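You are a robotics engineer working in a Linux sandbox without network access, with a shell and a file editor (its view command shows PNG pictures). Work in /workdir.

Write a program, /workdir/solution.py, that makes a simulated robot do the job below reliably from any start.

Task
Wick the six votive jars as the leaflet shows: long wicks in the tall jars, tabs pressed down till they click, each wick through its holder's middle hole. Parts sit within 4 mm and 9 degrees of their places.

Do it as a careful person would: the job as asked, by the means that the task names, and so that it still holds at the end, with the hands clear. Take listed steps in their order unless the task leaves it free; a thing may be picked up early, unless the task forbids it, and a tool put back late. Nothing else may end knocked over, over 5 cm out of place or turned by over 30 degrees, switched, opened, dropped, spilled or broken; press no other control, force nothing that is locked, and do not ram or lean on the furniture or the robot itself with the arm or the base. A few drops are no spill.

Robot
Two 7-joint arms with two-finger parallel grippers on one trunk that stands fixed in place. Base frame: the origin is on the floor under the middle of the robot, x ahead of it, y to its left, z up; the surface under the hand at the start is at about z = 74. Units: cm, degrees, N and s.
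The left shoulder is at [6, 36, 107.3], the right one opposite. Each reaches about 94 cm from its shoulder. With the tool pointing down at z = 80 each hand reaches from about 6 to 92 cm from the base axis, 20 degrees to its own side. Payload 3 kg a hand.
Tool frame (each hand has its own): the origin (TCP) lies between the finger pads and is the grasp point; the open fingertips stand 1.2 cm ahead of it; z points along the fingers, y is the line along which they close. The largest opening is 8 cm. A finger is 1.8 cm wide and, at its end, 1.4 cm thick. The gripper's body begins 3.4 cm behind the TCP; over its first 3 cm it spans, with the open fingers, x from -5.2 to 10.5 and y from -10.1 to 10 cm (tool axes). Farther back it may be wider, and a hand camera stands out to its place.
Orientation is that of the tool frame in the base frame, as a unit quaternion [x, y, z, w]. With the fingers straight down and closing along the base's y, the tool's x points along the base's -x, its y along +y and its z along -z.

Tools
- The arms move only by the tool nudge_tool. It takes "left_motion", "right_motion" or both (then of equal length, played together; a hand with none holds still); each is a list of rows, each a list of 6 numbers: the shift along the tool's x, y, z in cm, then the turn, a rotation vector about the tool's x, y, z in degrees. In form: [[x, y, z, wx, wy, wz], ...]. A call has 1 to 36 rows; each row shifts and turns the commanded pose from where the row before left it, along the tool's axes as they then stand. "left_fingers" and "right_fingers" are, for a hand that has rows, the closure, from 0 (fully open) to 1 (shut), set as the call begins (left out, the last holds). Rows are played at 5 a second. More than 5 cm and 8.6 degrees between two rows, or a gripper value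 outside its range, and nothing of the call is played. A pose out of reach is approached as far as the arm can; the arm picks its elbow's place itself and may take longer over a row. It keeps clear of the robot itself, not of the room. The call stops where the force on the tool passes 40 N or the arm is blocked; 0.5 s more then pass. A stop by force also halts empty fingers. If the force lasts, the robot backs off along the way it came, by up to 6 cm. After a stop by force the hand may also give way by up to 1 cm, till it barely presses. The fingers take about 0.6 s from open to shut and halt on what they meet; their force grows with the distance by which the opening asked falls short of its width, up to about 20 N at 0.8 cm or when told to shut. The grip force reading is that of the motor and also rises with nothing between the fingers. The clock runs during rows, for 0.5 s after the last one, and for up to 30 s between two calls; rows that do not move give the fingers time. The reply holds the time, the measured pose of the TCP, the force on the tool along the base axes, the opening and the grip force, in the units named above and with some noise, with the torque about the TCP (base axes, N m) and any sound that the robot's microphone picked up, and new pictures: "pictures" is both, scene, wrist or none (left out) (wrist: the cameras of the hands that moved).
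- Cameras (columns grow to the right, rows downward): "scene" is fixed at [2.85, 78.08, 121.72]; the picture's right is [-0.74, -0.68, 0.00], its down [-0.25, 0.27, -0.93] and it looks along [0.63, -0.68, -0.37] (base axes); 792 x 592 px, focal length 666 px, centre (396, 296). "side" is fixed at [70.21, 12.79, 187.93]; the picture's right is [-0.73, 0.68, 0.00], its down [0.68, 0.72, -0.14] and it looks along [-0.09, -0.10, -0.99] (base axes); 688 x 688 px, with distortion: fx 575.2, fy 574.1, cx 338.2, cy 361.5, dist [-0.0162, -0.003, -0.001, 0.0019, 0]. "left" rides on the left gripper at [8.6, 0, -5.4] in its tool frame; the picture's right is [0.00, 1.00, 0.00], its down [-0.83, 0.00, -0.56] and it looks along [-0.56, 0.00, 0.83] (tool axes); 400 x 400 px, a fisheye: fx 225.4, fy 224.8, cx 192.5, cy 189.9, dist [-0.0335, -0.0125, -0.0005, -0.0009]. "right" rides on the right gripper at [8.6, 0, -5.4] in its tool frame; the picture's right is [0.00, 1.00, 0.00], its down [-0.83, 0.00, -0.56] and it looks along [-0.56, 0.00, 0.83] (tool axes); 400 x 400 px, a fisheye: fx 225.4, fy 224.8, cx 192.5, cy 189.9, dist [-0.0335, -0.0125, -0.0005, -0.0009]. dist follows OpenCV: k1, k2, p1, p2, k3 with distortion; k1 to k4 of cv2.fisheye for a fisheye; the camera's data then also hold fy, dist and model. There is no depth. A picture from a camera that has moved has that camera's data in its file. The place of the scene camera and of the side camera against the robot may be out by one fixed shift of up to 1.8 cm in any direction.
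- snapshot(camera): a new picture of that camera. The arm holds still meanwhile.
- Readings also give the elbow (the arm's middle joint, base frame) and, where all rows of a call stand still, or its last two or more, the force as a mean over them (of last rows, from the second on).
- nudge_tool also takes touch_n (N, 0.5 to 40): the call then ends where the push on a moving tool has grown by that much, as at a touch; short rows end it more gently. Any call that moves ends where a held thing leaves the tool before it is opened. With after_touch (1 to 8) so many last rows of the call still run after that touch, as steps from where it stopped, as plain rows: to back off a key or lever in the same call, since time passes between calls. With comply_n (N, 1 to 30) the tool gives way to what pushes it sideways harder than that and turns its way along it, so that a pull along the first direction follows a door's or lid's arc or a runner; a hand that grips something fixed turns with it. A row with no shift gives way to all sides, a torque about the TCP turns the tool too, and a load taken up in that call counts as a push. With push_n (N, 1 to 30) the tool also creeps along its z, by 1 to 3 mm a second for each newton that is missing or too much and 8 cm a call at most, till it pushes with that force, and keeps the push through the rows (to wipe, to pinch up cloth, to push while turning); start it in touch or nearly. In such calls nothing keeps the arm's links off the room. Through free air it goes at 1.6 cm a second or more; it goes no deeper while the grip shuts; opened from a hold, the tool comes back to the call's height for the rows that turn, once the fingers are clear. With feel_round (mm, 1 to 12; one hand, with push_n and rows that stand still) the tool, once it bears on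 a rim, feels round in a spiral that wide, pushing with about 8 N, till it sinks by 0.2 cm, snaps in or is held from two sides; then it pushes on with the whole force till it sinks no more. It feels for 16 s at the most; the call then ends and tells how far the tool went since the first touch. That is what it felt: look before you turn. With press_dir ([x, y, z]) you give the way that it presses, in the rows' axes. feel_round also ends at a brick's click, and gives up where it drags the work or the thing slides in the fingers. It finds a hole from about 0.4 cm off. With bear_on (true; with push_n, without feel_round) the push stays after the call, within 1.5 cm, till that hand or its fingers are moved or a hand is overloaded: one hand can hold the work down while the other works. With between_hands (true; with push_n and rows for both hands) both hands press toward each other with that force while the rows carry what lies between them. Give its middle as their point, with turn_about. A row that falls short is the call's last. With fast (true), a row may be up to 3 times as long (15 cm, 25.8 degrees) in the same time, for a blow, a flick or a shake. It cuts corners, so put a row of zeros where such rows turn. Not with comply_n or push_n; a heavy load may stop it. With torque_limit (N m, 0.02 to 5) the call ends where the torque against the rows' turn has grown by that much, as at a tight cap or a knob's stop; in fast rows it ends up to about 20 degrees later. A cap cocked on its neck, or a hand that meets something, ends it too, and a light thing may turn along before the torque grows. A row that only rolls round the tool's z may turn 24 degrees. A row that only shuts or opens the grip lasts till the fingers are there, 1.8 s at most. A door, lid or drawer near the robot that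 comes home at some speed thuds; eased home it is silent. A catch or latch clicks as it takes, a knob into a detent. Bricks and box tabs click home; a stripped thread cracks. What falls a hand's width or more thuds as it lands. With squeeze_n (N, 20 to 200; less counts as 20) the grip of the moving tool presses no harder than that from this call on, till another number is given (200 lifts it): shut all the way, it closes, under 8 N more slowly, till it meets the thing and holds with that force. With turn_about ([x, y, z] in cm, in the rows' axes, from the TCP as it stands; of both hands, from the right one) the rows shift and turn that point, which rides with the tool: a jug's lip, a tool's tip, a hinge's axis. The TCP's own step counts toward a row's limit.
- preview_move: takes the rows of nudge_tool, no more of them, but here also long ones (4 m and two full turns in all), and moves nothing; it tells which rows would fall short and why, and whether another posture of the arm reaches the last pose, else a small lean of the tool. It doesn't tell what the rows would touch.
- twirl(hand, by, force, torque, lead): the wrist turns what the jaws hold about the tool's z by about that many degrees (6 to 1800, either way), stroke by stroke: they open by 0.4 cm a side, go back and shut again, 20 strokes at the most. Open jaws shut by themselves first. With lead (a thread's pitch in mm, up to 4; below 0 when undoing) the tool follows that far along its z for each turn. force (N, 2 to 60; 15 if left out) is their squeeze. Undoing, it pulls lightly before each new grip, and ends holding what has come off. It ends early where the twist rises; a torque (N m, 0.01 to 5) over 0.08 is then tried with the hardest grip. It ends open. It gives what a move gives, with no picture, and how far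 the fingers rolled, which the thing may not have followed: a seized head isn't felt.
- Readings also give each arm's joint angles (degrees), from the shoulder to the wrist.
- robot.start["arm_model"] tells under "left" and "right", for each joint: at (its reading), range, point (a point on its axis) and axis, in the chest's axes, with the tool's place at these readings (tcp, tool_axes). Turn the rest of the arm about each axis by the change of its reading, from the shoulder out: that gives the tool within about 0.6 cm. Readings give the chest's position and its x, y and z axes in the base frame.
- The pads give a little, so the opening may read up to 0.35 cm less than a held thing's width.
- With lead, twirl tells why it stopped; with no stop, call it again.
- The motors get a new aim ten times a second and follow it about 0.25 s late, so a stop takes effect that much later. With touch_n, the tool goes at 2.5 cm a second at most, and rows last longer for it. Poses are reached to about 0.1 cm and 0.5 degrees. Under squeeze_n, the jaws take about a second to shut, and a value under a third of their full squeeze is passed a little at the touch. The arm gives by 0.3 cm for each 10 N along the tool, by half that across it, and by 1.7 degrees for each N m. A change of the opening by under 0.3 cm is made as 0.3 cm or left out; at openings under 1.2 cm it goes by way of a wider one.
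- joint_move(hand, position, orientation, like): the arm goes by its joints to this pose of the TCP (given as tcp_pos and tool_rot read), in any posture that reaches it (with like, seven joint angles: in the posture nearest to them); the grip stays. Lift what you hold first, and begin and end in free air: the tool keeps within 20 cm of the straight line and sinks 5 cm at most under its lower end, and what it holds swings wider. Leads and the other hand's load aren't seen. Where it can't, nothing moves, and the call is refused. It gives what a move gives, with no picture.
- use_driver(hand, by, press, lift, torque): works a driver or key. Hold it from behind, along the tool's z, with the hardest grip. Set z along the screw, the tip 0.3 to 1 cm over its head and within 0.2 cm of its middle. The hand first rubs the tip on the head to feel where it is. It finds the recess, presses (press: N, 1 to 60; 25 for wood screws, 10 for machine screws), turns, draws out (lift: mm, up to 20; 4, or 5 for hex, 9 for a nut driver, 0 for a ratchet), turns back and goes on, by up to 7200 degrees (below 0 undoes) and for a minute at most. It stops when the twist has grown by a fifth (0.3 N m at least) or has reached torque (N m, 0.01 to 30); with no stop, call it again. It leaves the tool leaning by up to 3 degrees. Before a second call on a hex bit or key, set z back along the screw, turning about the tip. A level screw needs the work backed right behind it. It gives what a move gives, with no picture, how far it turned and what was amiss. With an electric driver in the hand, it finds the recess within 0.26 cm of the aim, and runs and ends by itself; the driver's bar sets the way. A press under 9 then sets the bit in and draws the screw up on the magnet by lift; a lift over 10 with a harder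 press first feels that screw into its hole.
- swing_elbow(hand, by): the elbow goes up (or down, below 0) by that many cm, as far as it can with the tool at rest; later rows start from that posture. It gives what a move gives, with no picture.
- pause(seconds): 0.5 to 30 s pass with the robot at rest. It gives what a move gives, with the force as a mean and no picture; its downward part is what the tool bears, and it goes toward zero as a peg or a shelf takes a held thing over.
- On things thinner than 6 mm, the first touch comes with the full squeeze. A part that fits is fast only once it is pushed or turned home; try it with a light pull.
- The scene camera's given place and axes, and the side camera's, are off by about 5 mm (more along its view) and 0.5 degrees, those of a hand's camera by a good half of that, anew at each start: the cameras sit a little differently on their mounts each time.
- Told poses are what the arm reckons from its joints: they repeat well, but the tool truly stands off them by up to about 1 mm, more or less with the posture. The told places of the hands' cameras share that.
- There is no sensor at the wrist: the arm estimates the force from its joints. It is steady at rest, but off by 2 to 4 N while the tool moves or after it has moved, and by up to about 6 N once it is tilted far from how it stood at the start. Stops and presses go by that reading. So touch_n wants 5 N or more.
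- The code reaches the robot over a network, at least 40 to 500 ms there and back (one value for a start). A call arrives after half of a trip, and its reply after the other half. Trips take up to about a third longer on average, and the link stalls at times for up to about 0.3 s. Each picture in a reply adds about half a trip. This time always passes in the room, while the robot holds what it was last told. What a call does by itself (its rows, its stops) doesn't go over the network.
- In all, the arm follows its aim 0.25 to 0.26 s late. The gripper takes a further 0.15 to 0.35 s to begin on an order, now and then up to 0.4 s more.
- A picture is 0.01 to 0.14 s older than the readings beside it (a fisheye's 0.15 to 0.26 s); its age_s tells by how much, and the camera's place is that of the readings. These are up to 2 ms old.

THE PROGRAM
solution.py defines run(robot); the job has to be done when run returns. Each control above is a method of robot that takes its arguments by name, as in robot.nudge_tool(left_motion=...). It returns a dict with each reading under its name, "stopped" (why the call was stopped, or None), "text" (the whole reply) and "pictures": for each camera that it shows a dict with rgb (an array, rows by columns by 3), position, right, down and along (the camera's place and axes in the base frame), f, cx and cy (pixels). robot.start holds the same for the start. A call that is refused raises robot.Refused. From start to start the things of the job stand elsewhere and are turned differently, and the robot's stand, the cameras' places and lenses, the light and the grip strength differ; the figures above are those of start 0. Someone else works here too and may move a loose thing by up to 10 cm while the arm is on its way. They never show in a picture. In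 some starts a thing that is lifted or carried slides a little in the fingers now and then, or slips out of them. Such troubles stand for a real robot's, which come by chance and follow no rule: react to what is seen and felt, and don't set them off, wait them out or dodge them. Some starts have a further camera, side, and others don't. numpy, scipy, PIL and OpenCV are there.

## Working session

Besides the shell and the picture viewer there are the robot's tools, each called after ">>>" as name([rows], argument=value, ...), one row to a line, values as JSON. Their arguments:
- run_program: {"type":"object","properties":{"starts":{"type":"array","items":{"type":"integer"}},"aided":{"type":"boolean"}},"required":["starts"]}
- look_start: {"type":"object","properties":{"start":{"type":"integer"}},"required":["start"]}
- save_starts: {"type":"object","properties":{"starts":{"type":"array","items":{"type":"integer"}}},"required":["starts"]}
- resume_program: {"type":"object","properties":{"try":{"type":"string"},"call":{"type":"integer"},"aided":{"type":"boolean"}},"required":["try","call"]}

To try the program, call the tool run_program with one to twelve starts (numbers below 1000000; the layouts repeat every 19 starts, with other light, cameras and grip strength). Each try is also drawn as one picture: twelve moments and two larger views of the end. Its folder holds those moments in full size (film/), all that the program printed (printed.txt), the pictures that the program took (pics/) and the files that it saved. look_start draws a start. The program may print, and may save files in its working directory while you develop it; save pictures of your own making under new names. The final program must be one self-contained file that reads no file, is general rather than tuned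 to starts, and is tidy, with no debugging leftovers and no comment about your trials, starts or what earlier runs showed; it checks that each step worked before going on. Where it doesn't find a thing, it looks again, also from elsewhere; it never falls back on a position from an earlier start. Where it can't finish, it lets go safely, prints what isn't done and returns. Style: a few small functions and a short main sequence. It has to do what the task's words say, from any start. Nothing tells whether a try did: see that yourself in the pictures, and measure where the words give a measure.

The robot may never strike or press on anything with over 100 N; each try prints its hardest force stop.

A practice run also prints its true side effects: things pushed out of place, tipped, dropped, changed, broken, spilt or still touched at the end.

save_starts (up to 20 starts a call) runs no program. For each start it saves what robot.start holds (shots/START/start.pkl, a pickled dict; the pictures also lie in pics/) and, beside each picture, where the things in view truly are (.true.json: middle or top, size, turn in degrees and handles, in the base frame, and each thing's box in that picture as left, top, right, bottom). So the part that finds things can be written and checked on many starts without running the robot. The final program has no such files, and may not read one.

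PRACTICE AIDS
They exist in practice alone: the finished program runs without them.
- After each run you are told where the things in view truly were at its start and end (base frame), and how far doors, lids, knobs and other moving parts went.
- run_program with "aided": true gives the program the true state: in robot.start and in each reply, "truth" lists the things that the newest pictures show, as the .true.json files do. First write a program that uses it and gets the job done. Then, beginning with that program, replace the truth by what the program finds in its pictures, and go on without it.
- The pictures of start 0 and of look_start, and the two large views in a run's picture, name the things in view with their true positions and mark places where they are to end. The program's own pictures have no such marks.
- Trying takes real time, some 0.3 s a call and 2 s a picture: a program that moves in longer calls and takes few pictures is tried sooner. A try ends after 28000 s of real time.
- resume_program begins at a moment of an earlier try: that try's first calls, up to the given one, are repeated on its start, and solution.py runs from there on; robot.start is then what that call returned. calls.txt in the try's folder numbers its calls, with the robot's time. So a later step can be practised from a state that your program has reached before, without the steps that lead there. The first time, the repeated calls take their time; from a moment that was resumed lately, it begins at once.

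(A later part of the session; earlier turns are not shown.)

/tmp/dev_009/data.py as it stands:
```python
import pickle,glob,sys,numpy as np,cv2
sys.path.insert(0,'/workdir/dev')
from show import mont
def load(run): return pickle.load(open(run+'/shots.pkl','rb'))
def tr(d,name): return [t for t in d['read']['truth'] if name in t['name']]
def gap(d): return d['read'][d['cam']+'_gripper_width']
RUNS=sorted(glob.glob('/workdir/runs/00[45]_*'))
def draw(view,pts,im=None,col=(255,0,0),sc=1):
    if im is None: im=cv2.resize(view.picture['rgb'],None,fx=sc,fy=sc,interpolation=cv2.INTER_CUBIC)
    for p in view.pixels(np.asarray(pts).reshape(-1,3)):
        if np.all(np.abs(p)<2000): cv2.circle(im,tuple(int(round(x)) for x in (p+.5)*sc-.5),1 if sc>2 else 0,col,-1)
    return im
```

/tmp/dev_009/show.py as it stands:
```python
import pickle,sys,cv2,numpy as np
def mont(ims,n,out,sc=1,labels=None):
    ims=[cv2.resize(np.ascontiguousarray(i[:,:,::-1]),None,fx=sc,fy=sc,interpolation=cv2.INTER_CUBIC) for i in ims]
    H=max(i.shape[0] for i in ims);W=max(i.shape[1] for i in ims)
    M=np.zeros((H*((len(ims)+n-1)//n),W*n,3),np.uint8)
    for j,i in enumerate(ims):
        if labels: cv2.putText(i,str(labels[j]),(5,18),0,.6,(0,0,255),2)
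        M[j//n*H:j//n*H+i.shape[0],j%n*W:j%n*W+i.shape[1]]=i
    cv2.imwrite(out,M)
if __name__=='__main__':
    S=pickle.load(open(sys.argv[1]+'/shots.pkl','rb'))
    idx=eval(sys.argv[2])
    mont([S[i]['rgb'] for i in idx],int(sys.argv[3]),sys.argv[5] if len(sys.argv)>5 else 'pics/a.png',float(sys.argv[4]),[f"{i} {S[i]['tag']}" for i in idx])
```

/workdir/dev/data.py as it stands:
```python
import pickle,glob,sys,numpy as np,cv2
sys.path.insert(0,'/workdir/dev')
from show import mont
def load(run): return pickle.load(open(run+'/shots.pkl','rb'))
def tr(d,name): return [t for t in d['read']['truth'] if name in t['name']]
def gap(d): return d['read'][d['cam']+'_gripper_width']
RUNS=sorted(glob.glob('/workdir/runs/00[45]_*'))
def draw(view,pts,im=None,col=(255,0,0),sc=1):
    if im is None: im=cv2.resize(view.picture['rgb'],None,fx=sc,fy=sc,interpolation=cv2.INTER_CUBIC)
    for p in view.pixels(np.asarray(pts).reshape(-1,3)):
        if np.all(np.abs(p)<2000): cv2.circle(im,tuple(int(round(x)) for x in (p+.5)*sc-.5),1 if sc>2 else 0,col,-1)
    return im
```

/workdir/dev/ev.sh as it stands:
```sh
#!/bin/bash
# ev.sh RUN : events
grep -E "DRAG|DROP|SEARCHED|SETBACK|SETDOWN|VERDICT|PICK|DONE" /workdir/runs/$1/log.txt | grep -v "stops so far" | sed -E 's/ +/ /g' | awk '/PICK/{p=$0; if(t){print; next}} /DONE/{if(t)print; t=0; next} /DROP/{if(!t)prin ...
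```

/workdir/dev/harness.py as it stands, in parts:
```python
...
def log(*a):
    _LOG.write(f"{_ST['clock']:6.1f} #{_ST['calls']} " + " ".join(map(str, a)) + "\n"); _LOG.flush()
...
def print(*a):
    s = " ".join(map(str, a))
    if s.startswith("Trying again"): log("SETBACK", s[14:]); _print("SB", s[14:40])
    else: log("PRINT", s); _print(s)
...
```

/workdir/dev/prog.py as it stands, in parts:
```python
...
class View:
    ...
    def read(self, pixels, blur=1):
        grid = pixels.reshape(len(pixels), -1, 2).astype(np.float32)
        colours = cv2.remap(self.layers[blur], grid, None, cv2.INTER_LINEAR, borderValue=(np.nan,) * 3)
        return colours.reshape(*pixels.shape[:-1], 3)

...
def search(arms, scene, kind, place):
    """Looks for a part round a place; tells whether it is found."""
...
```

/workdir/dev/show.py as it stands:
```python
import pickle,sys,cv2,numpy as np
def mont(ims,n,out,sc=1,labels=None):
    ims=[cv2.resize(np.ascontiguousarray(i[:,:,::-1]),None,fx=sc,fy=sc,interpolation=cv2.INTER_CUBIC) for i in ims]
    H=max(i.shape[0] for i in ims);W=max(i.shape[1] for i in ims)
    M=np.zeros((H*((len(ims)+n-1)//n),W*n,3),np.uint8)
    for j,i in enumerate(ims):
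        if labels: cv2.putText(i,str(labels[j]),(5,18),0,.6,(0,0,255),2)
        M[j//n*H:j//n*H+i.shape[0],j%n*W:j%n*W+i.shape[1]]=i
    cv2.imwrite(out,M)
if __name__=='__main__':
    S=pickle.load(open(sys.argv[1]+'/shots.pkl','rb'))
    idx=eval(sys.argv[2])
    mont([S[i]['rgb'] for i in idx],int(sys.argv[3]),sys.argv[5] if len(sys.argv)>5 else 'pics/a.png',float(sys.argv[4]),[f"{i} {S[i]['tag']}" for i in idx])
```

>>> run_program(starts=[110,111,112,113,114,115,116,117,118,119], aided=true)

```text
start 110: the program ran to its end; ended at 487 s after 203 calls; force stops 0; side effects: none; picture: runs/027_start110/film.png
truly, at the start (base frame, cm): pouring board middle [69.4, 16.7, 75.1], turned -91.0 degrees; tall votive jar middle [61.0, 62.1, 77.9], turned 120.0 degrees; small wick holder middle [62.7, -10.7, 76.5], turned 0.0 degrees; tall votive jar middle [79.6, 68.6, 77.9], turned 141.0 degrees; small wick holder middle [62.6, -15.0, 76.5], turned 0.0 degrees; tall votive jar middle [69.6, 58.1, 77.9], turned -175.0 degrees; small wick holder middle [62.6, -19.3, 76.5], turned 0.0 degrees; short votive jar middle [75.8, 48.7, 76.7], turned 48.0 degrees; small wick holder middle [62.6, -23.6, 76.5], turned 0.0 degrees; short votive jar middle [57.7, 44.6, 76.7], turned -122.0 degrees; small wick holder middle [62.6, -27.9, 76.5], turned 0.0 degrees; short votive jar middle [57.0, 53.2, 76.7], turned -178.0 degrees; small wick holder middle [62.5, -32.2, 76.5], turned 0.0 degrees; long wick middle [71.6, -5.8, 79.7], turned 93.0 degrees; long wick middle [71.8, -9.8, 79.7], turned 93.0 degrees; long wick middle [72.1, -13.8, 79.7], turned 93.0 degrees
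truly, at the end (base frame, cm): pouring board middle [69.4, 16.7, 75.1], turned -91.0 degrees; tall votive jar middle [74.0, 16.7, 79.3], turned 81.0 degrees; small wick holder middle [62.7, -10.7, 76.5], turned 0.0 degrees; tall votive jar middle [74.6, 26.6, 78.9], turned 111.0 degrees; small wick holder middle [62.6, -15.0, 76.5], turned 0.0 degrees; tall votive jar middle [74.2, 6.5, 78.9], turned 155.0 degrees; small wick holder middle [62.6, -19.3, 76.5], turned 0.0 degrees; short votive jar middle [64.5, 16.7, 77.7], turned 18.0 degrees; small wick holder middle [62.6, -23.6, 76.5], turned 0.0 degrees; short votive jar middle [64.2, 6.7, 77.7], turned -121.0 degrees; small wick holder middle [62.6, -27.9, 76.5], turned 0.0 degrees; short votive jar middle [64.6, 26.7, 77.7], turned 174.0 degrees; small wick holder middle [62.5, -32.2, 76.5], turned 0.0 degrees; long wick middle [71.6, -5.8, 79.7], turned 93.0 degrees; long wick middle [71.8, -9.8, 79.7], turned 93.0 degrees; long wick middle [72.1, -13.8, 79.7], turned 93.0 degrees
SB a part slipped out of the 
SB a part slipped out of the 
Stopped: only [1, 1, 1, 1, 1, 1]
Not fitted: ['long wick', 'holder', 'long wick', 'holder', 'long wick', 'holder', 'short wick', 'holder', 'short wick', 'holder', 'short wick', 'holder']
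VERDICT 10 bad; calls 197 clock 487

start 111: the program ran to its end; ended at 533 s after 203 calls; force stops 0; side effects: none; picture: runs/027_start111/film.png
truly, at the start (base frame, cm): pouring board middle [48.7, 18.2, 75.1], turned -177.0 degrees; tall votive jar middle [64.8, 59.1, 77.9], turned 178.0 degrees; small wick holder middle [43.0, -2.9, 76.5], turned -9.0 degrees; tall votive jar middle [56.4, 52.6, 77.9], turned 180.0 degrees; small wick holder middle [42.3, -7.2, 76.5], turned -9.0 degrees; tall votive jar middle [58.0, 40.8, 77.9], turned 176.0 degrees; small wick holder middle [41.6, -11.4, 76.5], turned -9.0 degrees; short votive jar middle [38.6, 39.5, 76.7], turned 128.0 degrees; small wick holder middle [40.9, -15.6, 76.5], turned -9.0 degrees; short votive jar middle [35.0, 51.0, 76.7], turned 60.0 degrees; small wick holder middle [40.3, -19.9, 76.5], turned -9.0 degrees; short votive jar middle [48.5, 65.0, 76.7], turned 118.0 degrees; small wick holder middle [39.6, -24.1, 76.5], turned -9.0 degrees; long wick middle [64.5, -5.6, 79.7], turned 82.0 degrees; long wick middle [63.9, -9.6, 79.7], turned 82.0 degrees; long wick middle [63.3, -13.5, 79.7], turned 82.0 degrees
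truly, at the end (base frame, cm): pouring board middle [48.7, 18.2, 75.1], turned -177.0 degrees; tall votive jar middle [48.9, 13.1, 78.9], turned 133.0 degrees; small wick holder middle [43.0, -2.9, 76.5], turned -9.0 degrees; tall votive jar middle [59.0, 13.6, 78.9], turned 150.0 degrees; small wick holder middle [42.3, -7.2, 76.5], turned -9.0 degrees; tall votive jar middle [39.0, 12.7, 78.9], turned 150.0 degrees; small wick holder middle [41.6, -11.4, 76.5], turned -9.0 degrees; short votive jar middle [38.5, 22.7, 77.7], turned 82.0 degrees; small wick holder middle [40.9, -15.6, 76.5], turned -9.0 degrees; short votive jar middle [48.5, 23.2, 77.7], turned -15.0 degrees; small wick holder middle [40.3, -19.9, 76.5], turned -9.0 degrees; short votive jar middle [58.4, 23.6, 77.7], turned 42.0 degrees; small wick holder middle [39.6, -24.1, 76.5], turned -9.0 degrees; long wick middle [64.5, -5.6, 79.7], turned 82.0 degrees; long wick middle [63.9, -9.6, 79.7], turned 82.0 degrees; long wick middle [63.3, -13.5, 79.7], turned 82.0 degrees
SB a part slipped out of the 
SB a short jar isn't where it
SB a part slipped out of the 
Stopped: only [1, 1, 1, 1, 1, 1]
Not fitted: ['long wick', 'holder', 'long wick', 'holder', 'long wick', 'holder', 'short wick', 'holder', 'short wick', 'holder', 'short wick', 'holder']
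VERDICT 9 bad; calls 197 clock 533

start 112: the program ran to its end; ended at 528 s after 188 calls; force stops 0; side effects: none; picture: runs/027_start112/film.png
truly, at the start (base frame, cm): pouring board middle [59.1, 17.4, 75.1], turned -91.0 degrees; tall votive jar middle [58.7, 41.1, 77.9], turned 7.0 degrees; small wick holder middle [48.9, -2.8, 76.5], turned 0.0 degrees; tall votive jar middle [81.6, 39.3, 77.9], turned -22.0 degrees; small wick holder middle [49.0, -7.1, 76.5], turned 0.0 degrees; tall votive jar middle [42.0, 54.1, 77.9], turned -134.0 degrees; small wick holder middle [49.0, -11.4, 76.5], turned 0.0 degrees; short votive jar middle [40.2, 40.7, 76.7], turned -143.0 degrees; small wick holder middle [49.0, -15.7, 76.5], turned 0.0 degrees; short votive jar middle [39.2, 28.5, 76.7], turned 51.0 degrees; small wick holder middle [49.1, -20.0, 76.5], turned 0.0 degrees; short votive jar middle [59.8, 51.6, 76.7], turned 171.0 degrees; small wick holder middle [49.1, -24.3, 76.5], turned 0.0 degrees; long wick middle [60.8, -5.8, 79.7], turned 104.0 degrees; long wick middle [61.8, -9.7, 79.7], turned 104.0 degrees; long wick middle [62.8, -13.6, 79.7], turned 104.0 degrees
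truly, at the end (base frame, cm): pouring board middle [59.1, 17.4, 75.1], turned -91.0 degrees; tall votive jar middle [64.0, 7.5, 78.9], turned -23.0 degrees; small wick holder middle [48.9, -2.8, 76.5], turned 0.0 degrees; tall votive jar middle [64.0, 17.5, 78.9], turned -40.0 degrees; small wick holder middle [49.0, -7.1, 76.5], turned 0.0 degrees; tall votive jar middle [64.2, 27.5, 78.9], turned -164.0 degrees; small wick holder middle [49.0, -11.4, 76.5], turned 0.0 degrees; short votive jar middle [54.0, 17.4, 77.7], turned -158.0 degrees; small wick holder middle [49.0, -15.7, 76.5], turned 0.0 degrees; short votive jar middle [54.0, 7.5, 77.7], turned 39.0 degrees; small wick holder middle [49.1, -20.0, 76.5], turned 0.0 degrees; short votive jar middle [54.3, 27.5, 77.7], turned 141.0 degrees; small wick holder middle [49.1, -24.3, 76.5], turned 0.0 degrees; long wick middle [60.8, -5.8, 79.7], turned 104.0 degrees; long wick middle [61.8, -9.7, 79.7], turned 104.0 degrees; long wick middle [62.8, -13.6, 79.7], turned 104.0 degrees
SB a tall jar isn't where it 
SB a part slipped out of the 
SB a part slipped out of the 
Stopped: only [1, 1, 1, 1, 1, 1]
Not fitted: ['long wick', 'holder', 'long wick', 'holder', 'long wick', 'holder', 'short wick', 'holder', 'short wick', 'holder', 'short wick', 'holder']
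VERDICT 9 bad; calls 184 clock 528

start 113: the program ran to its end; ended at 604 s after 221 calls; force stops 0; side effects: none; picture: runs/027_start113/film.png
truly, at the start (base frame, cm): pouring board middle [62.8, 26.5, 75.1], turned -177.0 degrees; tall votive jar middle [80.4, 59.2, 77.9], turned 132.0 degrees; small wick holder middle [60.7, 8.6, 76.5], turned 3.0 degrees; tall votive jar middle [67.2, 81.2, 77.9], turned -167.0 degrees; small wick holder middle [60.9, 4.3, 76.5], turned 3.0 degrees; tall votive jar middle [87.4, 68.5, 77.9], turned -2.0 degrees; small wick holder middle [61.1, 0.0, 76.5], turned 3.0 degrees; short votive jar middle [69.9, 50.7, 76.7], turned -6.0 degrees; small wick holder middle [61.3, -4.3, 76.5], turned 3.0 degrees; short votive jar middle [51.4, 67.1, 76.7], turned -20.0 degrees; small wick holder middle [61.5, -8.6, 76.5], turned 3.0 degrees; short votive jar middle [52.2, 51.2, 76.7], turned -72.0 degrees; small wick holder middle [61.8, -12.9, 76.5], turned 3.0 degrees; long wick middle [75.6, 9.9, 79.7], turned 80.0 degrees; long wick middle [74.9, 5.9, 79.7], turned 80.0 degrees; long wick middle [74.3, 2.0, 79.7], turned 80.0 degrees
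truly, at the end (base frame, cm): pouring board middle [62.8, 26.5, 75.1], turned -177.0 degrees; tall votive jar middle [52.9, 21.1, 78.9], turned 102.0 degrees; small wick holder middle [60.7, 8.6, 76.5], turned 3.0 degrees; tall votive jar middle [62.9, 21.6, 78.9], turned 109.0 degrees; small wick holder middle [60.9, 4.3, 76.5], turned 3.0 degrees; tall votive jar middle [89.9, 59.6, 76.9], turned 16.0 degrees; small wick holder middle [61.1, 0.0, 76.5], turned 3.0 degrees; short votive jar middle [62.4, 31.6, 77.7], turned 26.0 degrees; small wick holder middle [61.3, -4.3, 76.5], turned 3.0 degrees; short votive jar middle [72.5, 32.1, 77.7], turned -50.0 degrees; small wick holder middle [61.5, -8.6, 76.5], turned 3.0 degrees; short votive jar middle [52.5, 31.1, 77.7], turned -144.0 degrees; small wick holder middle [61.8, -12.9, 76.5], turned 3.0 degrees; long wick middle [75.6, 9.9, 79.7], turned 80.0 degrees; long wick middle [74.9, 5.9, 79.7], turned 80.0 degrees; long wick middle [74.3, 2.0, 79.7], turned 80.0 degrees
SB a part slipped out of the 
SB a tall jar isn't where it 
SB a part slipped out of the 
SB a part slipped out of the 
Stopped: only [1, 1, 0, 1, 1, 1]
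Not fitted: ['long wick', 'holder', 'long wick', 'holder', 'tall jar', 'long wick', 'holder', 'short wick', 'holder', 'short wick', 'holder', 'short wick', 'holder']
VERDICT 10 bad; calls 215 clock 604

start 114: the program ran to its end; ended at 519 s after 207 calls; force stops 0; side effects: none; picture: runs/027_start114/film.png
truly, at the start (base frame, cm): pouring board middle [61.1, 7.4, 75.1], turned 8.0 degrees; tall votive jar middle [78.5, 30.0, 77.9], turned 34.0 degrees; small wick holder middle [55.7, -15.7, 76.5], turned 22.0 degrees; tall votive jar middle [81.9, 49.4, 77.9], turned 106.0 degrees; small wick holder middle [57.3, -19.7, 76.5], turned 22.0 degrees; tall votive jar middle [61.6, 27.4, 77.9], turned -28.0 degrees; small wick holder middle [58.9, -23.7, 76.5], turned 22.0 degrees; short votive jar middle [68.2, 51.4, 76.7], turned 51.0 degrees; small wick holder middle [60.6, -27.6, 76.5], turned 22.0 degrees; short votive jar middle [71.2, 39.5, 76.7], turned 2.0 degrees; small wick holder middle [62.2, -31.6, 76.5], turned 22.0 degrees; short votive jar middle [51.4, 27.8, 76.7], turned -93.0 degrees; small wick holder middle [63.8, -35.6, 76.5], turned 22.0 degrees; long wick middle [78.1, -13.1, 79.7], turned 81.0 degrees; long wick middle [77.4, -17.1, 79.7], turned 81.0 degrees; long wick middle [76.8, -21.0, 79.7], turned 81.0 degrees
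truly, at the end (base frame, cm): pouring board middle [61.1, 7.4, 75.1], turned 8.0 degrees; tall votive jar middle [61.9, 2.5, 78.9], turned 4.0 degrees; small wick holder middle [55.7, -15.7, 76.5], turned 22.0 degrees; tall votive jar middle [71.7, 3.9, 78.9], turned 62.0 degrees; small wick holder middle [57.3, -19.7, 76.5], turned 22.0 degrees; tall votive jar middle [51.9, 1.0, 78.9], turned -42.0 degrees; small wick holder middle [58.9, -23.7, 76.5], turned 22.0 degrees; short votive jar middle [70.2, 13.9, 77.7], turned 4.0 degrees; small wick holder middle [60.6, -27.6, 76.5], turned 22.0 degrees; short votive jar middle [60.4, 12.4, 77.7], turned -27.0 degrees; small wick holder middle [62.2, -31.6, 76.5], turned 22.0 degrees; short votive jar middle [50.4, 10.9, 77.7], turned -52.0 degrees; small wick holder middle [63.8, -35.6, 76.5], turned 22.0 degrees; long wick middle [78.1, -13.1, 79.7], turned 81.0 degrees; long wick middle [77.4, -17.1, 79.7], turned 81.0 degrees; long wick middle [76.8, -21.0, 79.7], turned 81.0 degrees
SB a part slipped out of the 
SB a part slipped out of the 
Stopped: only [1, 1, 1, 1, 1, 1]
Not fitted: ['long wick', 'holder', 'long wick', 'holder', 'long wick', 'holder', 'short wick', 'holder', 'short wick', 'holder', 'short wick', 'holder']
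VERDICT 9 bad; calls 201 clock 518

start 115: the program ran to its end; ended at 638 s after 233 calls; force stops 0; side effects: none; picture: runs/027_start115/film.png
truly, at the start (base frame, cm): pouring board middle [48.3, 23.7, 75.1], turned 6.0 degrees; tall votive jar middle [52.4, 55.3, 77.9], turned 171.0 degrees; small wick holder middle [34.7, 4.9, 76.5], turned 24.0 degrees; tall votive jar middle [57.2, 66.8, 77.9], turned -52.0 degrees; small wick holder middle [36.4, 0.9, 76.5], turned 24.0 degrees; tall votive jar middle [36.1, 57.7, 77.9], turned 144.0 degrees; small wick holder middle [38.1, -3.0, 76.5], turned 24.0 degrees; short votive jar middle [60.9, 49.0, 76.7], turned 83.0 degrees; small wick holder middle [39.9, -7.0, 76.5], turned 24.0 degrees; short votive jar middle [34.5, 43.9, 76.7], turned 174.0 degrees; small wick holder middle [41.6, -10.9, 76.5], turned 24.0 degrees; short votive jar middle [40.6, 75.1, 76.7], turned -126.0 degrees; small wick holder middle [43.3, -14.8, 76.5], turned 24.0 degrees; long wick middle [59.2, -1.1, 79.7], turned 123.0 degrees; long wick middle [61.3, -4.4, 79.7], turned 123.0 degrees; long wick middle [63.5, -7.8, 79.7], turned 123.0 degrees
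truly, at the end (base frame, cm): pouring board middle [48.3, 23.7, 75.1], turned 6.0 degrees; tall votive jar middle [39.0, 17.6, 78.9], turned 126.0 degrees; small wick holder middle [34.7, 4.9, 76.5], turned 24.0 degrees; tall votive jar middle [48.8, 18.6, 78.9], turned -109.0 degrees; small wick holder middle [36.4, 0.9, 76.5], turned 24.0 degrees; tall votive jar middle [58.7, 19.8, 78.9], turned 99.0 degrees; small wick holder middle [38.1, -3.0, 76.5], turned 24.0 degrees; short votive jar middle [37.8, 27.7, 77.7], turned -6.0 degrees; small wick holder middle [39.9, -7.0, 76.5], turned 24.0 degrees; short votive jar middle [47.8, 28.5, 77.7], turned -140.0 degrees; small wick holder middle [41.6, -10.9, 76.5], turned 24.0 degrees; short votive jar middle [57.7, 29.6, 77.7], turned -126.0 degrees; small wick holder middle [43.3, -14.8, 76.5], turned 24.0 degrees; long wick middle [59.2, -1.1, 79.7], turned 123.0 degrees; long wick middle [61.3, -4.4, 79.7], turned 123.0 degrees; long wick middle [63.5, -7.8, 79.7], turned 123.0 degrees
SB a part slipped out of the 
SB a part slipped out of the 
Stopped: only [1, 1, 1, 1, 1, 1]
Not fitted: ['long wick', 'holder', 'long wick', 'holder', 'long wick', 'holder', 'short wick', 'holder', 'short wick', 'holder', 'short wick', 'holder']
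VERDICT 9 bad; calls 227 clock 638

start 116: the program ran to its end; ended at 642 s after 233 calls; force stops 0; side effects: none; picture: runs/027_start116/film.png
truly, at the start (base frame, cm): pouring board middle [51.0, 23.5, 75.1], turned -83.0 degrees; tall votive jar middle [51.7, 50.5, 77.9], turned 111.0 degrees; small wick holder middle [40.5, 2.8, 76.5], turned 8.0 degrees; tall votive jar middle [67.3, 64.5, 77.9], turned 137.0 degrees; small wick holder middle [41.1, -1.4, 76.5], turned 8.0 degrees; tall votive jar middle [42.0, 69.1, 77.9], turned 11.0 degrees; small wick holder middle [41.8, -5.7, 76.5], turned 8.0 degrees; short votive jar middle [66.6, 53.6, 76.7], turned -3.0 degrees; small wick holder middle [42.4, -9.9, 76.5], turned 8.0 degrees; short votive jar middle [54.4, 67.2, 76.7], turned -31.0 degrees; small wick holder middle [43.0, -14.2, 76.5], turned 8.0 degrees; short votive jar middle [40.4, 47.2, 76.7], turned 168.0 degrees; small wick holder middle [43.6, -18.4, 76.5], turned 8.0 degrees; long wick middle [61.7, -1.6, 79.7], turned 72.0 degrees; long wick middle [60.4, -5.4, 79.7], turned 72.0 degrees; long wick middle [59.2, -9.2, 79.7], turned 72.0 degrees
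truly, at the end (base frame, cm): pouring board middle [51.0, 23.5, 75.1], turned -83.0 degrees; tall votive jar middle [57.2, 14.2, 78.9], turned 85.0 degrees; small wick holder middle [40.5, 2.8, 76.5], turned 8.0 degrees; tall votive jar middle [56.0, 24.2, 78.9], turned 98.0 degrees; small wick holder middle [41.1, -1.4, 76.5], turned 8.0 degrees; tall votive jar middle [54.8, 34.1, 78.9], turned -130.0 degrees; small wick holder middle [41.8, -5.7, 76.5], turned 8.0 degrees; short votive jar middle [46.2, 22.8, 77.7], turned -33.0 degrees; small wick holder middle [42.4, -9.9, 76.5], turned 8.0 degrees; short votive jar middle [44.8, 32.9, 77.7], turned -60.0 degrees; small wick holder middle [43.0, -14.2, 76.5], turned 8.0 degrees; short votive jar middle [47.2, 13.0, 77.7], turned 122.0 degrees; small wick holder middle [43.6, -18.4, 76.5], turned 8.0 degrees; long wick middle [61.7, -1.6, 79.7], turned 72.0 degrees; long wick middle [60.4, -5.4, 79.7], turned 72.0 degrees; long wick middle [59.2, -9.2, 79.7], turned 72.0 degrees
SB a tall jar isn't where it 
SB a part slipped out of the 
SB a part slipped out of the 
Stopped: only [1, 1, 1, 1, 1, 1]
Not fitted: ['long wick', 'holder', 'long wick', 'holder', 'long wick', 'holder', 'short wick', 'holder', 'short wick', 'holder', 'short wick', 'holder']
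VERDICT 9 bad; calls 227 clock 642

start 117: the program ran to its end; ended at 491 s after 217 calls; force stops 0; side effects: none; picture: runs/027_start117/film.png
truly, at the start (base frame, cm): pouring board middle [63.3, 19.9, 75.1], turned 81.0 degrees; tall votive jar middle [70.3, 54.5, 77.9], turned 154.0 degrees; small wick holder middle [57.6, -0.9, 76.5], turned 11.0 degrees; tall votive jar middle [80.2, 49.6, 77.9], turned 173.0 degrees; small wick holder middle [58.4, -5.1, 76.5], turned 11.0 degrees; tall votive jar middle [87.0, 59.8, 77.9], turned -74.0 degrees; small wick holder middle [59.2, -9.4, 76.5], turned 11.0 degrees; short votive jar middle [57.9, 45.1, 76.7], turned 74.0 degrees; small wick holder middle [60.0, -13.6, 76.5], turned 11.0 degrees; short votive jar middle [54.8, 69.9, 76.7], turned 169.0 degrees; small wick holder middle [60.8, -17.8, 76.5], turned 11.0 degrees; short votive jar middle [68.5, 42.2, 76.7], turned 165.0 degrees; small wick holder middle [61.5, -22.1, 76.5], turned 11.0 degrees; long wick middle [80.6, -3.3, 79.7], turned 100.0 degrees; long wick middle [81.3, -7.3, 79.7], turned 100.0 degrees; long wick middle [81.9, -11.2, 79.7], turned 100.0 degrees
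truly, at the end (base frame, cm): pouring board middle [63.3, 19.9, 75.1], turned 81.0 degrees; tall votive jar middle [68.2, 19.2, 78.9], turned 124.0 degrees; small wick holder middle [57.6, -0.9, 76.5], turned 11.0 degrees; tall votive jar middle [66.6, 9.1, 78.9], turned 156.0 degrees; small wick holder middle [58.4, -5.1, 76.5], turned 11.0 degrees; tall votive jar middle [69.8, 28.9, 78.9], turned -154.0 degrees; small wick holder middle [59.2, -9.4, 76.5], turned 11.0 degrees; short votive jar middle [58.3, 20.6, 77.7], turned 44.0 degrees; small wick holder middle [60.0, -13.6, 76.5], turned 11.0 degrees; short votive jar middle [60.0, 30.6, 77.7], turned 139.0 degrees; small wick holder middle [60.8, -17.8, 76.5], turned 11.0 degrees; short votive jar middle [56.7, 10.7, 77.7], turned 164.0 degrees; small wick holder middle [61.5, -22.1, 76.5], turned 11.0 degrees; long wick middle [80.6, -3.3, 79.7], turned 100.0 degrees; long wick middle [81.3, -7.3, 79.7], turned 100.0 degrees; long wick middle [81.9, -11.2, 79.7], turned 100.0 degrees
SB a part slipped out of the 
SB a part slipped out of the 
Stopped: only [1, 1, 1, 1, 1, 1]
Not fitted: ['long wick', 'holder', 'long wick', 'holder', 'long wick', 'holder', 'short wick', 'holder', 'short wick', 'holder', 'short wick', 'holder']
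VERDICT 9 bad; calls 211 clock 491

start 118: the program ran to its end; ended at 508 s after 185 calls; force stops 0; side effects: none; picture: runs/027_start118/film.png
truly, at the start (base frame, cm): pouring board middle [64.1, 10.8, 75.1], turned -109.0 degrees; tall votive jar middle [70.0, 39.3, 77.9], turned 157.0 degrees; small wick holder middle [60.9, -13.0, 76.5], turned 18.0 degrees; tall votive jar middle [54.9, 52.9, 77.9], turned 115.0 degrees; small wick holder middle [62.2, -17.1, 76.5], turned 18.0 degrees; tall votive jar middle [72.2, 52.0, 77.9], turned 8.0 degrees; small wick holder middle [63.5, -21.2, 76.5], turned 18.0 degrees; short votive jar middle [81.8, 44.0, 76.7], turned 97.0 degrees; small wick holder middle [64.8, -25.3, 76.5], turned 18.0 degrees; short votive jar middle [83.5, 30.8, 76.7], turned 90.0 degrees; small wick holder middle [66.1, -29.4, 76.5], turned 18.0 degrees; short votive jar middle [57.2, 41.5, 76.7], turned -93.0 degrees; small wick holder middle [67.4, -33.5, 76.5], turned 18.0 degrees; long wick middle [78.9, -11.8, 79.7], turned 89.0 degrees; long wick middle [78.8, -15.8, 79.7], turned 89.0 degrees; long wick middle [78.8, -19.8, 79.7], turned 89.0 degrees
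truly, at the end (base frame, cm): pouring board middle [64.1, 10.8, 75.1], turned -109.0 degrees; tall votive jar middle [65.6, -0.2, 78.9], turned 120.0 degrees; small wick holder middle [60.9, -13.0, 76.5], turned 18.0 degrees; tall votive jar middle [72.0, 18.7, 78.9], turned 86.0 degrees; small wick holder middle [62.2, -17.1, 76.5], turned 18.0 degrees; tall votive jar middle [68.8, 9.2, 78.9], turned -22.0 degrees; small wick holder middle [63.5, -21.2, 76.5], turned 18.0 degrees; short votive jar middle [59.4, 12.5, 77.7], turned 82.0 degrees; small wick holder middle [64.8, -25.3, 76.5], turned 18.0 degrees; short votive jar middle [62.6, 21.8, 77.7], turned 89.0 degrees; small wick holder middle [66.1, -29.4, 76.5], turned 18.0 degrees; short votive jar middle [56.0, 3.0, 77.7], turned -123.0 degrees; small wick holder middle [67.4, -33.5, 76.5], turned 18.0 degrees; long wick middle [78.9, -11.8, 79.7], turned 89.0 degrees; long wick middle [78.8, -15.8, 79.7], turned 89.0 degrees; long wick middle [78.8, -19.8, 79.7], turned 89.0 degrees
SB a part slipped out of the 
SB a part slipped out of the 
Stopped: only [1, 1, 1, 1, 1, 1]
Not fitted: ['long wick', 'holder', 'long wick', 'holder', 'long wick', 'holder', 'short wick', 'holder', 'short wick', 'holder', 'short wick', 'holder']
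VERDICT 9 bad; calls 179 clock 508

start 119: the program ran to its end; ended at 442 s after 184 calls; force stops 0; side effects: none; picture: runs/027_start119/film.png
truly, at the start (base frame, cm): pouring board middle [53.9, 14.7, 75.1], turned 167.0 degrees; tall votive jar middle [62.6, 32.7, 77.9], turned 93.0 degrees; small wick holder middle [50.7, -10.8, 76.5], turned 4.0 degrees; tall votive jar middle [44.0, 66.2, 77.9], turned 17.0 degrees; small wick holder middle [51.0, -15.1, 76.5], turned 4.0 degrees; tall votive jar middle [45.8, 55.4, 77.9], turned -170.0 degrees; small wick holder middle [51.3, -19.4, 76.5], turned 4.0 degrees; short votive jar middle [47.2, 36.6, 76.7], turned 149.0 degrees; small wick holder middle [51.6, -23.7, 76.5], turned 4.0 degrees; short votive jar middle [64.0, 53.0, 76.7], turned 79.0 degrees; small wick holder middle [51.9, -27.9, 76.5], turned 4.0 degrees; short votive jar middle [54.8, 48.1, 76.7], turned -155.0 degrees; small wick holder middle [52.2, -32.2, 76.5], turned 4.0 degrees; long wick middle [63.0, -8.0, 79.7], turned 86.0 degrees; long wick middle [62.7, -12.0, 79.7], turned 86.0 degrees; long wick middle [62.5, -16.0, 79.7], turned 86.0 degrees
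truly, at the end (base frame, cm): pouring board middle [53.9, 14.7, 75.1], turned 167.0 degrees; tall votive jar middle [62.6, 7.6, 78.9], turned 65.0 degrees; small wick holder middle [50.7, -10.8, 76.5], turned 4.0 degrees; tall votive jar middle [43.0, 12.0, 78.9], turned -43.0 degrees; small wick holder middle [51.0, -15.1, 76.5], turned 4.0 degrees; tall votive jar middle [52.7, 9.8, 78.9], turned 130.0 degrees; small wick holder middle [51.3, -19.4, 76.5], turned 4.0 degrees; short votive jar middle [64.7, 17.4, 77.7], turned 179.0 degrees; small wick holder middle [51.6, -23.7, 76.5], turned 4.0 degrees; short votive jar middle [45.3, 21.7, 77.7], turned 95.0 degrees; small wick holder middle [51.9, -27.9, 76.5], turned 4.0 degrees; short votive jar middle [54.9, 19.6, 77.7], turned -139.0 degrees; small wick holder middle [52.2, -32.2, 76.5], turned 4.0 degrees; long wick middle [63.0, -8.0, 79.7], turned 86.0 degrees; long wick middle [62.7, -12.0, 79.7], turned 86.0 degrees; long wick middle [62.5, -16.0, 79.7], turned 86.0 degrees
SB a part slipped out of the 
SB a part slipped out of the 
Stopped: only [1, 1, 1, 1, 1, 1]
Not fitted: ['long wick', 'holder', 'long wick', 'holder', 'long wick', 'holder', 'short wick', 'holder', 'short wick', 'holder', 'short wick', 'holder']
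VERDICT 9 bad; calls 180 clock 442
```

```bash
cd /workdir && cp dev/bak/final_v4.py solution.py; for s in 110 113; do echo == $s; dev/ev.sh 027_start$s 200; done; grep -h "SEARCHED" runs/027_*/log.txt | sed -E 's/ +/ /g' | cut -c1-130; grep -n -A14 "SEARCH tall" runs/027_start110/log.txt | grep -v shot | cut -c1-200
```

```text
== 110
 169.2 #65 PICK left <tall jar [60.77 61.94 77.9 ] y0 l0 s0.64 | err [-0.23 -0.16 -0. ]> (0, 0, -0.8) [60.77 61.94 81. 30. 0. ] gap 8.0 skew 0 cost 0.1
192.2 #74 slip
 256.9 #87 SEARCHED <tall jar [63.44 53.29 77.9 ] y36 l0 s0.73 | err [-0.06 -0.11 0. ]>
 256.9 #88 PICK left <tall jar [63.44 53.29 77.9 ] y36 l0 s0.73 | err [-0.06 -0.11 0. ]> (0, 0, -0.8) [63.44 53.29 81. 15. 0. ] gap 8.0 skew 0 cost 0.0
 286.6 #105 DONE seat_jar
 367.3 #156 PICK left <short jar [56.85 53.22 76.7 ] y0 l0 s0.56 | err [-0.15 0.02 0. ]> (0, 0, -0.8) [56.85 53.22 78.6 15. 0. ] gap 8.0 skew 0 cost 0.0
388.1 #165 slip
 449.5 #178 SEARCHED <short jar [60.38 40.18 76.7 ] y24 l0 s0.71 | err [-0.02 -0.12 0. ]>
 449.5 #179 PICK left <short jar [60.38 40.18 76.7 ] y24 l0 s0.71 | err [-0.02 -0.12 0. ]> (0, 0, -0.8) [60.38 40.18 78.6 0. 0. ] gap 8.0 skew 0 cost 0.0
 479.1 #195 DONE seat_jar
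 486.8 #197 VERDICT [('tall votive jar', [74.0, 16.7, 79.3], np.float64(0.41), 81.0, 10), ('small wick holder', [62.7, -10.7, 76.5], np.float64(17.56), 0.0, 0), ('small wick holder', [62.6, -15.0, 76.
 486.8 #197 PRINT VERDICT 10 bad; calls 197 clock 487
== 113
 165.8 #64 PICK left <tall jar [67.04 81.97 77.9 ] y0 l0 s0.59 | err [-0.16 0.77 -0. ]> (0, 0, -0.8) [67.04 81.97 81. 30. 0. ] gap 8.0 skew 0 cost 0.1
191.2 #73 slip
 257.3 #86 SEARCHED <tall jar [64.61 45.35 77.9 ] y-0 l0 s0.48 | err [ 1.71 -7.95 0. ]>
 257.3 #87 PICK left <tall jar [64.61 45.35 77.9 ] y-0 l0 s0.48 | err [ 1.71 -7.95 0. ]> (0, 0, -0.8) [64.61 45.35 81. -0. 0. ] gap 8.0 skew 0 cost 0.1
 265.1 #89 SETBACK a tall jar isn't where it was.
 330.1 #102 SEARCHED <tall jar [62.83 53.45 77.9 ] y-36 l0 s0.72 | err [-0.07 0.15 0. ]>
 330.1 #103 PICK left <tall jar [62.83 53.45 77.9 ] y-36 l0 s0.72 | err [-0.07 0.15 0. ]> (0, 0, -0.8) [62.83 53.45 81. 15. 0. ] gap 8.0 skew 0 cost 0.0
 360.7 #119 DONE seat_jar
376.6 #128 slip
 418.8 #140 SEARCHED <tall jar [89.92 59.78 76.9 ] y17 l90 s0.54 | err [ 0.02 0.18 -0. ] tilt90>
 418.8 #141 PICK left <short jar [51.6 51.04 76.7 ] y0 l0 s0.53 | err [-0.6 -0.16 0. ]> (0, 0, -0.8) [51.6 51.04 78.6 15. 0. ] gap 8.0 skew 0 cost 0.0
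450.6 #150 slip
 510.8 #163 SEARCHED <short jar [54.38 48.89 76.7 ] y24 l0 s0.72 | err [-0.02 0.09 0. ]>
 510.8 #164 PICK left <short jar [54.38 48.89 76.7 ] y24 l0 s0.72 | err [-0.02 0.09 0. ]> (0, 0, -0.8) [54.38 48.89 78.6 15. 0. ] gap 8.0 skew 0 cost 0.0
 543.2 #179 DONE seat_jar
 603.6 #215 VERDICT [('small wick holder', [60.7, 8.6, 76.5], np.float64(13.12), 3.0, 0), ('small wick holder', [60.9, 4.3, 76.5], np.float64(17.34), 3.0, 0), ('tall votive jar', [89.9, 59.6, 76.9], n
 603.6 #215 PRINT VERDICT 10 bad; calls 215 clock 604
 256.9 #87 SEARCHED <tall jar [63.44 53.29 77.9 ] y36 l0 s0.73 | err [-0.06 -0.11 0. ]>
 449.5 #178 SEARCHED <short jar [60.38 40.18 76.7 ] y24 l0 s0.71 | err [-0.02 -0.12 0. ]>
 227.2 #70 SEARCHED <tall jar [38.83 12.67 78.9 ] y35 l0 s0.67 | err [-0.17 -0.03 0. ]>
 382.2 #138 SEARCHED <short jar [55.7 62.07 76.7 ] y60 l0 s0.70 | err [-0.1 -0.03 0. ]>
 496.8 #178 SEARCHED <short jar [43.5 33.07 76.7 ] y84 l0 s0.73 | err [-0.1 -0.03 0. ]>
 242.1 #79 SEARCHED <tall jar [77.79 34.84 77.9 ] y-12 l0 s0.69 | err [0.09 0.04 0. ]>
 389.7 #139 SEARCHED <short jar [54.1 7.53 77.7 ] y-132 l0 s0.67 | err [0.1 0.03 0. ]>
 488.9 #165 SEARCHED <short jar [54.04 17.44 77.7 ] y36 l0 s0.65 | err [0.04 0.04 0. ]>
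 257.3 #86 SEARCHED <tall jar [64.61 45.35 77.9 ] y-0 l0 s0.48 | err [ 1.71 -7.95 0. ]>
 330.1 #102 SEARCHED <tall jar [62.83 53.45 77.9 ] y-36 l0 s0.72 | err [-0.07 0.15 0. ]>
 418.8 #140 SEARCHED <tall jar [89.92 59.78 76.9 ] y17 l90 s0.54 | err [ 0.02 0.18 -0. ] tilt90>
 510.8 #163 SEARCHED <short jar [54.38 48.89 76.7 ] y24 l0 s0.72 | err [-0.02 0.09 0. ]>
 323.0 #121 SEARCHED <short jar [50.1 21.76 76.9 ] y9 l90 s0.50 | err [-0.1 -0.04 -0. ] tilt90>
 509.0 #199 SEARCHED <short jar [70.13 13.93 77.7 ] y-84 l0 s0.68 | err [-0.07 0.03 0. ]>
 334.0 #112 SEARCHED nothing
 405.0 #124 SEARCHED <tall jar [50.75 48.67 77.9 ] y-120 l0 s0.73 | err [ 0.15 -0.13 0. ]>
 527.0 #164 SEARCHED <short jar [48.82 39.25 76.7 ] y-144 l0 s0.73 | err [ 0.12 -0.15 0. ]>
 223.7 #62 SEARCHED <tall jar [48.64 46.69 77.9 ] y-120 l0 s0.69 | err [0.04 0.09 0. ]>
 351.3 #102 SEARCHED <tall jar [56.33 29.13 80.1 ] y-12 l0 s0.65 | err [0.03 0.03 0. ]>
 475.1 #141 SEARCHED <tall jar [43.04 61.65 76.9 ] y29 l90 s0.55 | err [ 0.14 0.05 -0. ] tilt90>
 218.3 #69 SEARCHED <tall jar [81.22 44.38 77.9 ] y0 l0 s0.68 | err [-0.08 -0.02 0. ]>
 354.5 #126 SEARCHED <tall jar [72.09 58.37 76.9 ] y59 l90 s0.53 | err [-0.01 0.07 -0. ] tilt90>
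 246.1 #71 SEARCHED <tall jar [68.98 33.53 77.9 ] y47 l0 s0.70 | err [-0.02 0.03 0. ]>
 497.4 #177 SEARCHED <short jar [62.46 21.85 77.7 ] y60 l0 s0.63 | err [-0.14 0.05 0. ]>
 212.7 #68 SEARCHED <tall jar [62.42 32.68 77.9 ] y-36 l0 s0.67 | err [-0.08 -0.02 0. ]>
 432.3 #178 SEARCHED <short jar [45.15 21.69 77.7 ] y-108 l0 s0.61 | err [-0.15 -0.01 0. ]>
72: 192.2 #74 SEARCH tall jar [63.38 53.44 89.6 ] [([63.5, 53.4, 77.9], 111.0, 0)]
76- 210.7 #81    likeliest 
77-        <tall jar [63.59 53.32 77.9 ] y36 l0 s0.64 | err [ 0.09 -0.08  0.  ]> 
78-        <tall jar [69.86 53.25 78.79] y48 l25 s0.25 | err [ 6.36 -0.15  0.89] tilt0> 
79-        <tall jar [67.01 57.82 77.45] y46 l105 s0.16 | err [ 3.51  4.42 -0.45] tilt0>
83- 256.9 #87    likeliest 
84-        <tall jar [63.44 53.29 77.9 ] y36 l0 s0.73 | err [-0.06 -0.11  0.  ]>
85- 256.9 #87 SEARCHED <tall jar [63.44 53.29 77.9 ] y36 l0 s0.73 | err [-0.06 -0.11  0.  ]>
86- 256.9 #88 PICK left <tall jar [63.44 53.29 77.9 ] y36 l0 s0.73 | err [-0.06 -0.11  0.  ]> (0, 0, -0.8) [63.44 53.29 81.   15.    0.  ] gap 8.0 skew 0 cost 0.0
```

```bash
cd /workdir && sed -n '/256.9 #88 PICK/,/DONE seat_jar/p' runs/027_start110/log.txt | cut -c1-250; python - <<'EOF'
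import sys; sys.path.insert(0,'dev')
from data import *
S=load('runs/027_start110')
for i,d in enumerate(S):
    t=[t for t in d['read']['truth'] if 'tall' in t['name'] and abs(t['centre'][1]-16.7)<2]
    if t: print(i,d['tag'][-18:],t[0]['centre'],t[0]['tilt'],end=' | ')
EOF
echo; python - <<'EOF'
import glob,re
for f in sorted(glob.glob('/workdir/runs/0[012][0-9]_*/log.txt')):
    L=open(f).read().split('\n')
    for i,l in enumerate(L):
        if l.endswith('seat_jar/release') and re.search(r'tilt([2-9]|\d\d)',L[i+1]): print(f[14:-8],L[i+1][:230])
EOF
```

```text
 256.9 #88 PICK left <tall jar [63.44 53.29 77.9 ] y36 l0 s0.73 | err [-0.06 -0.11  0.  ]> (0, 0, -0.8) [63.44 53.29 81.   15.    0.  ] gap 8.0 skew 0 cost 0.0
 264.9 #90    shot 30 left [63.44 53.29 86.28 15.    0.  ] assemble/fit_all/advance/pick
 264.9 #90    confirm <tall jar [63.44 53.29 77.9 ] y36 l0 s0.73 | err [-0.06 -0.11  0.  ]> -> <tall jar [63.41 53.28 77.9 ] y36 l0 s0.71 | err [-0.09 -0.12  0.  ]>
 268.3 #93    lower left -0.0 [-0.3  0.8  0.2] 
 270.3 #94    got 5.76 <tall jar [63.41 53.26 77.9 ] y36 l0 s0.71 | err [-0.09 -0.04  0.  ]>
 276.8 #97    shot 31 left [ 74.24  16.53  85.21 -15.    -0.01] assemble/fit_all/advance/seat_jar
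 276.8 #97    load <tall jar [74.22 16.4  82.05] y6 l0 s0.71 | err [-0.08 -0.   -0.05]> -> <tall jar [74.06 16.33 82.16] y6 l2 s0.42 | err [-0.24 -0.07  0.06] tilt0>
 276.8 #97    confirm <board [69.31 16.63 75.1 ] y89 l0 s0.55 | err [-0.09 -0.07  0.  ] dy-0> -> <board [69.28 16.68 75.1 ] y89 l0 s0.55 | err [-0.12 -0.02  0.  ] dy-0>
 281.4 #101    lower left 0.99 [-1.8  1.  -0.3] <tall jar [74.26 16.62 79.89] y6 l0 s0.42 | err [-0.24  0.02  0.09] tilt3>
 286.6 #105    shot 32 left [ 74.22  16.74  87.88 -14.95   2.55] assemble/fit_all/advance/seat_jar/release
 286.6 #105    confirm <tall jar [74.28 16.59 78.9 ] y0 l0 s0.00 | err [ 0.28 -0.11 -0.4 ] tilt11> -> <tall jar [74.15 16.53 78.9 ] y0 l0 s0.31 | err [ 0.15 -0.17 -0.4 ] tilt11>
 286.6 #105 DONE seat_jar
31 l/advance/seat_jar [74.3, 16.4, 82.1] 0 | 32 e/seat_jar/release [74.0, 16.7, 79.3] 11 | 33 t_all/advance/pick [74.0, 16.7, 79.3] 11 | 34 l/advance/seat_jar [74.0, 16.7, 79.3] 11 | 35 e/seat_jar/release [74.0, 16.7, 79.3] 11 | 36 t_all/advance/pick [74.0, 16.7, 79.3] 11 | 37 l/advance/seat_jar [74.0, 16.7, 79.3] 11 | 38 e/seat_jar/release [74.0, 16.7, 79.3] 11 | 39 t_all/advance/pick [74.0, 16.7, 79.3] 11 | 40 l/advance/seat_jar [74.0, 16.7, 79.3] 11 | 41 e/seat_jar/release [74.0, 16.7, 79.3] 11 | 42 t_all/advance/pick [74.0, 16.7, 79.3] 11 | 43 look_at/looks_from [74.0, 16.7, 79.3] 11 | 44 look_at/looks_from [74.0, 16.7, 79.3] 11 | 45 look_at/looks_from [74.0, 16.7, 79.3] 11 | 46 look_at/looks_from [74.0, 16.7, 79.3] 11 | 47 look_at/looks_from [74.0, 16.7, 79.3] 11 | 48 look_at/looks_from [74.0, 16.7, 79.3] 11 | 49 t_all/advance/pick [74.0, 16.7, 79.3] 11 | 50 l/advance/seat_jar [74.0, 16.7, 79.3] 11 | 51 e/seat_jar/release [74.0, 16.7, 79.3] 10 | 
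027_start110  286.6 #105    confirm <tall jar [74.28 16.59 78.9 ] y0 l0 s0.00 | err [ 0.28 -0.11 -0.4 ] tilt11> -> <tall jar [74.15 16.53 78.9 ] y0 l0 s0.31 | err [ 0.15 -0.17 -0.4 ] tilt11>
```

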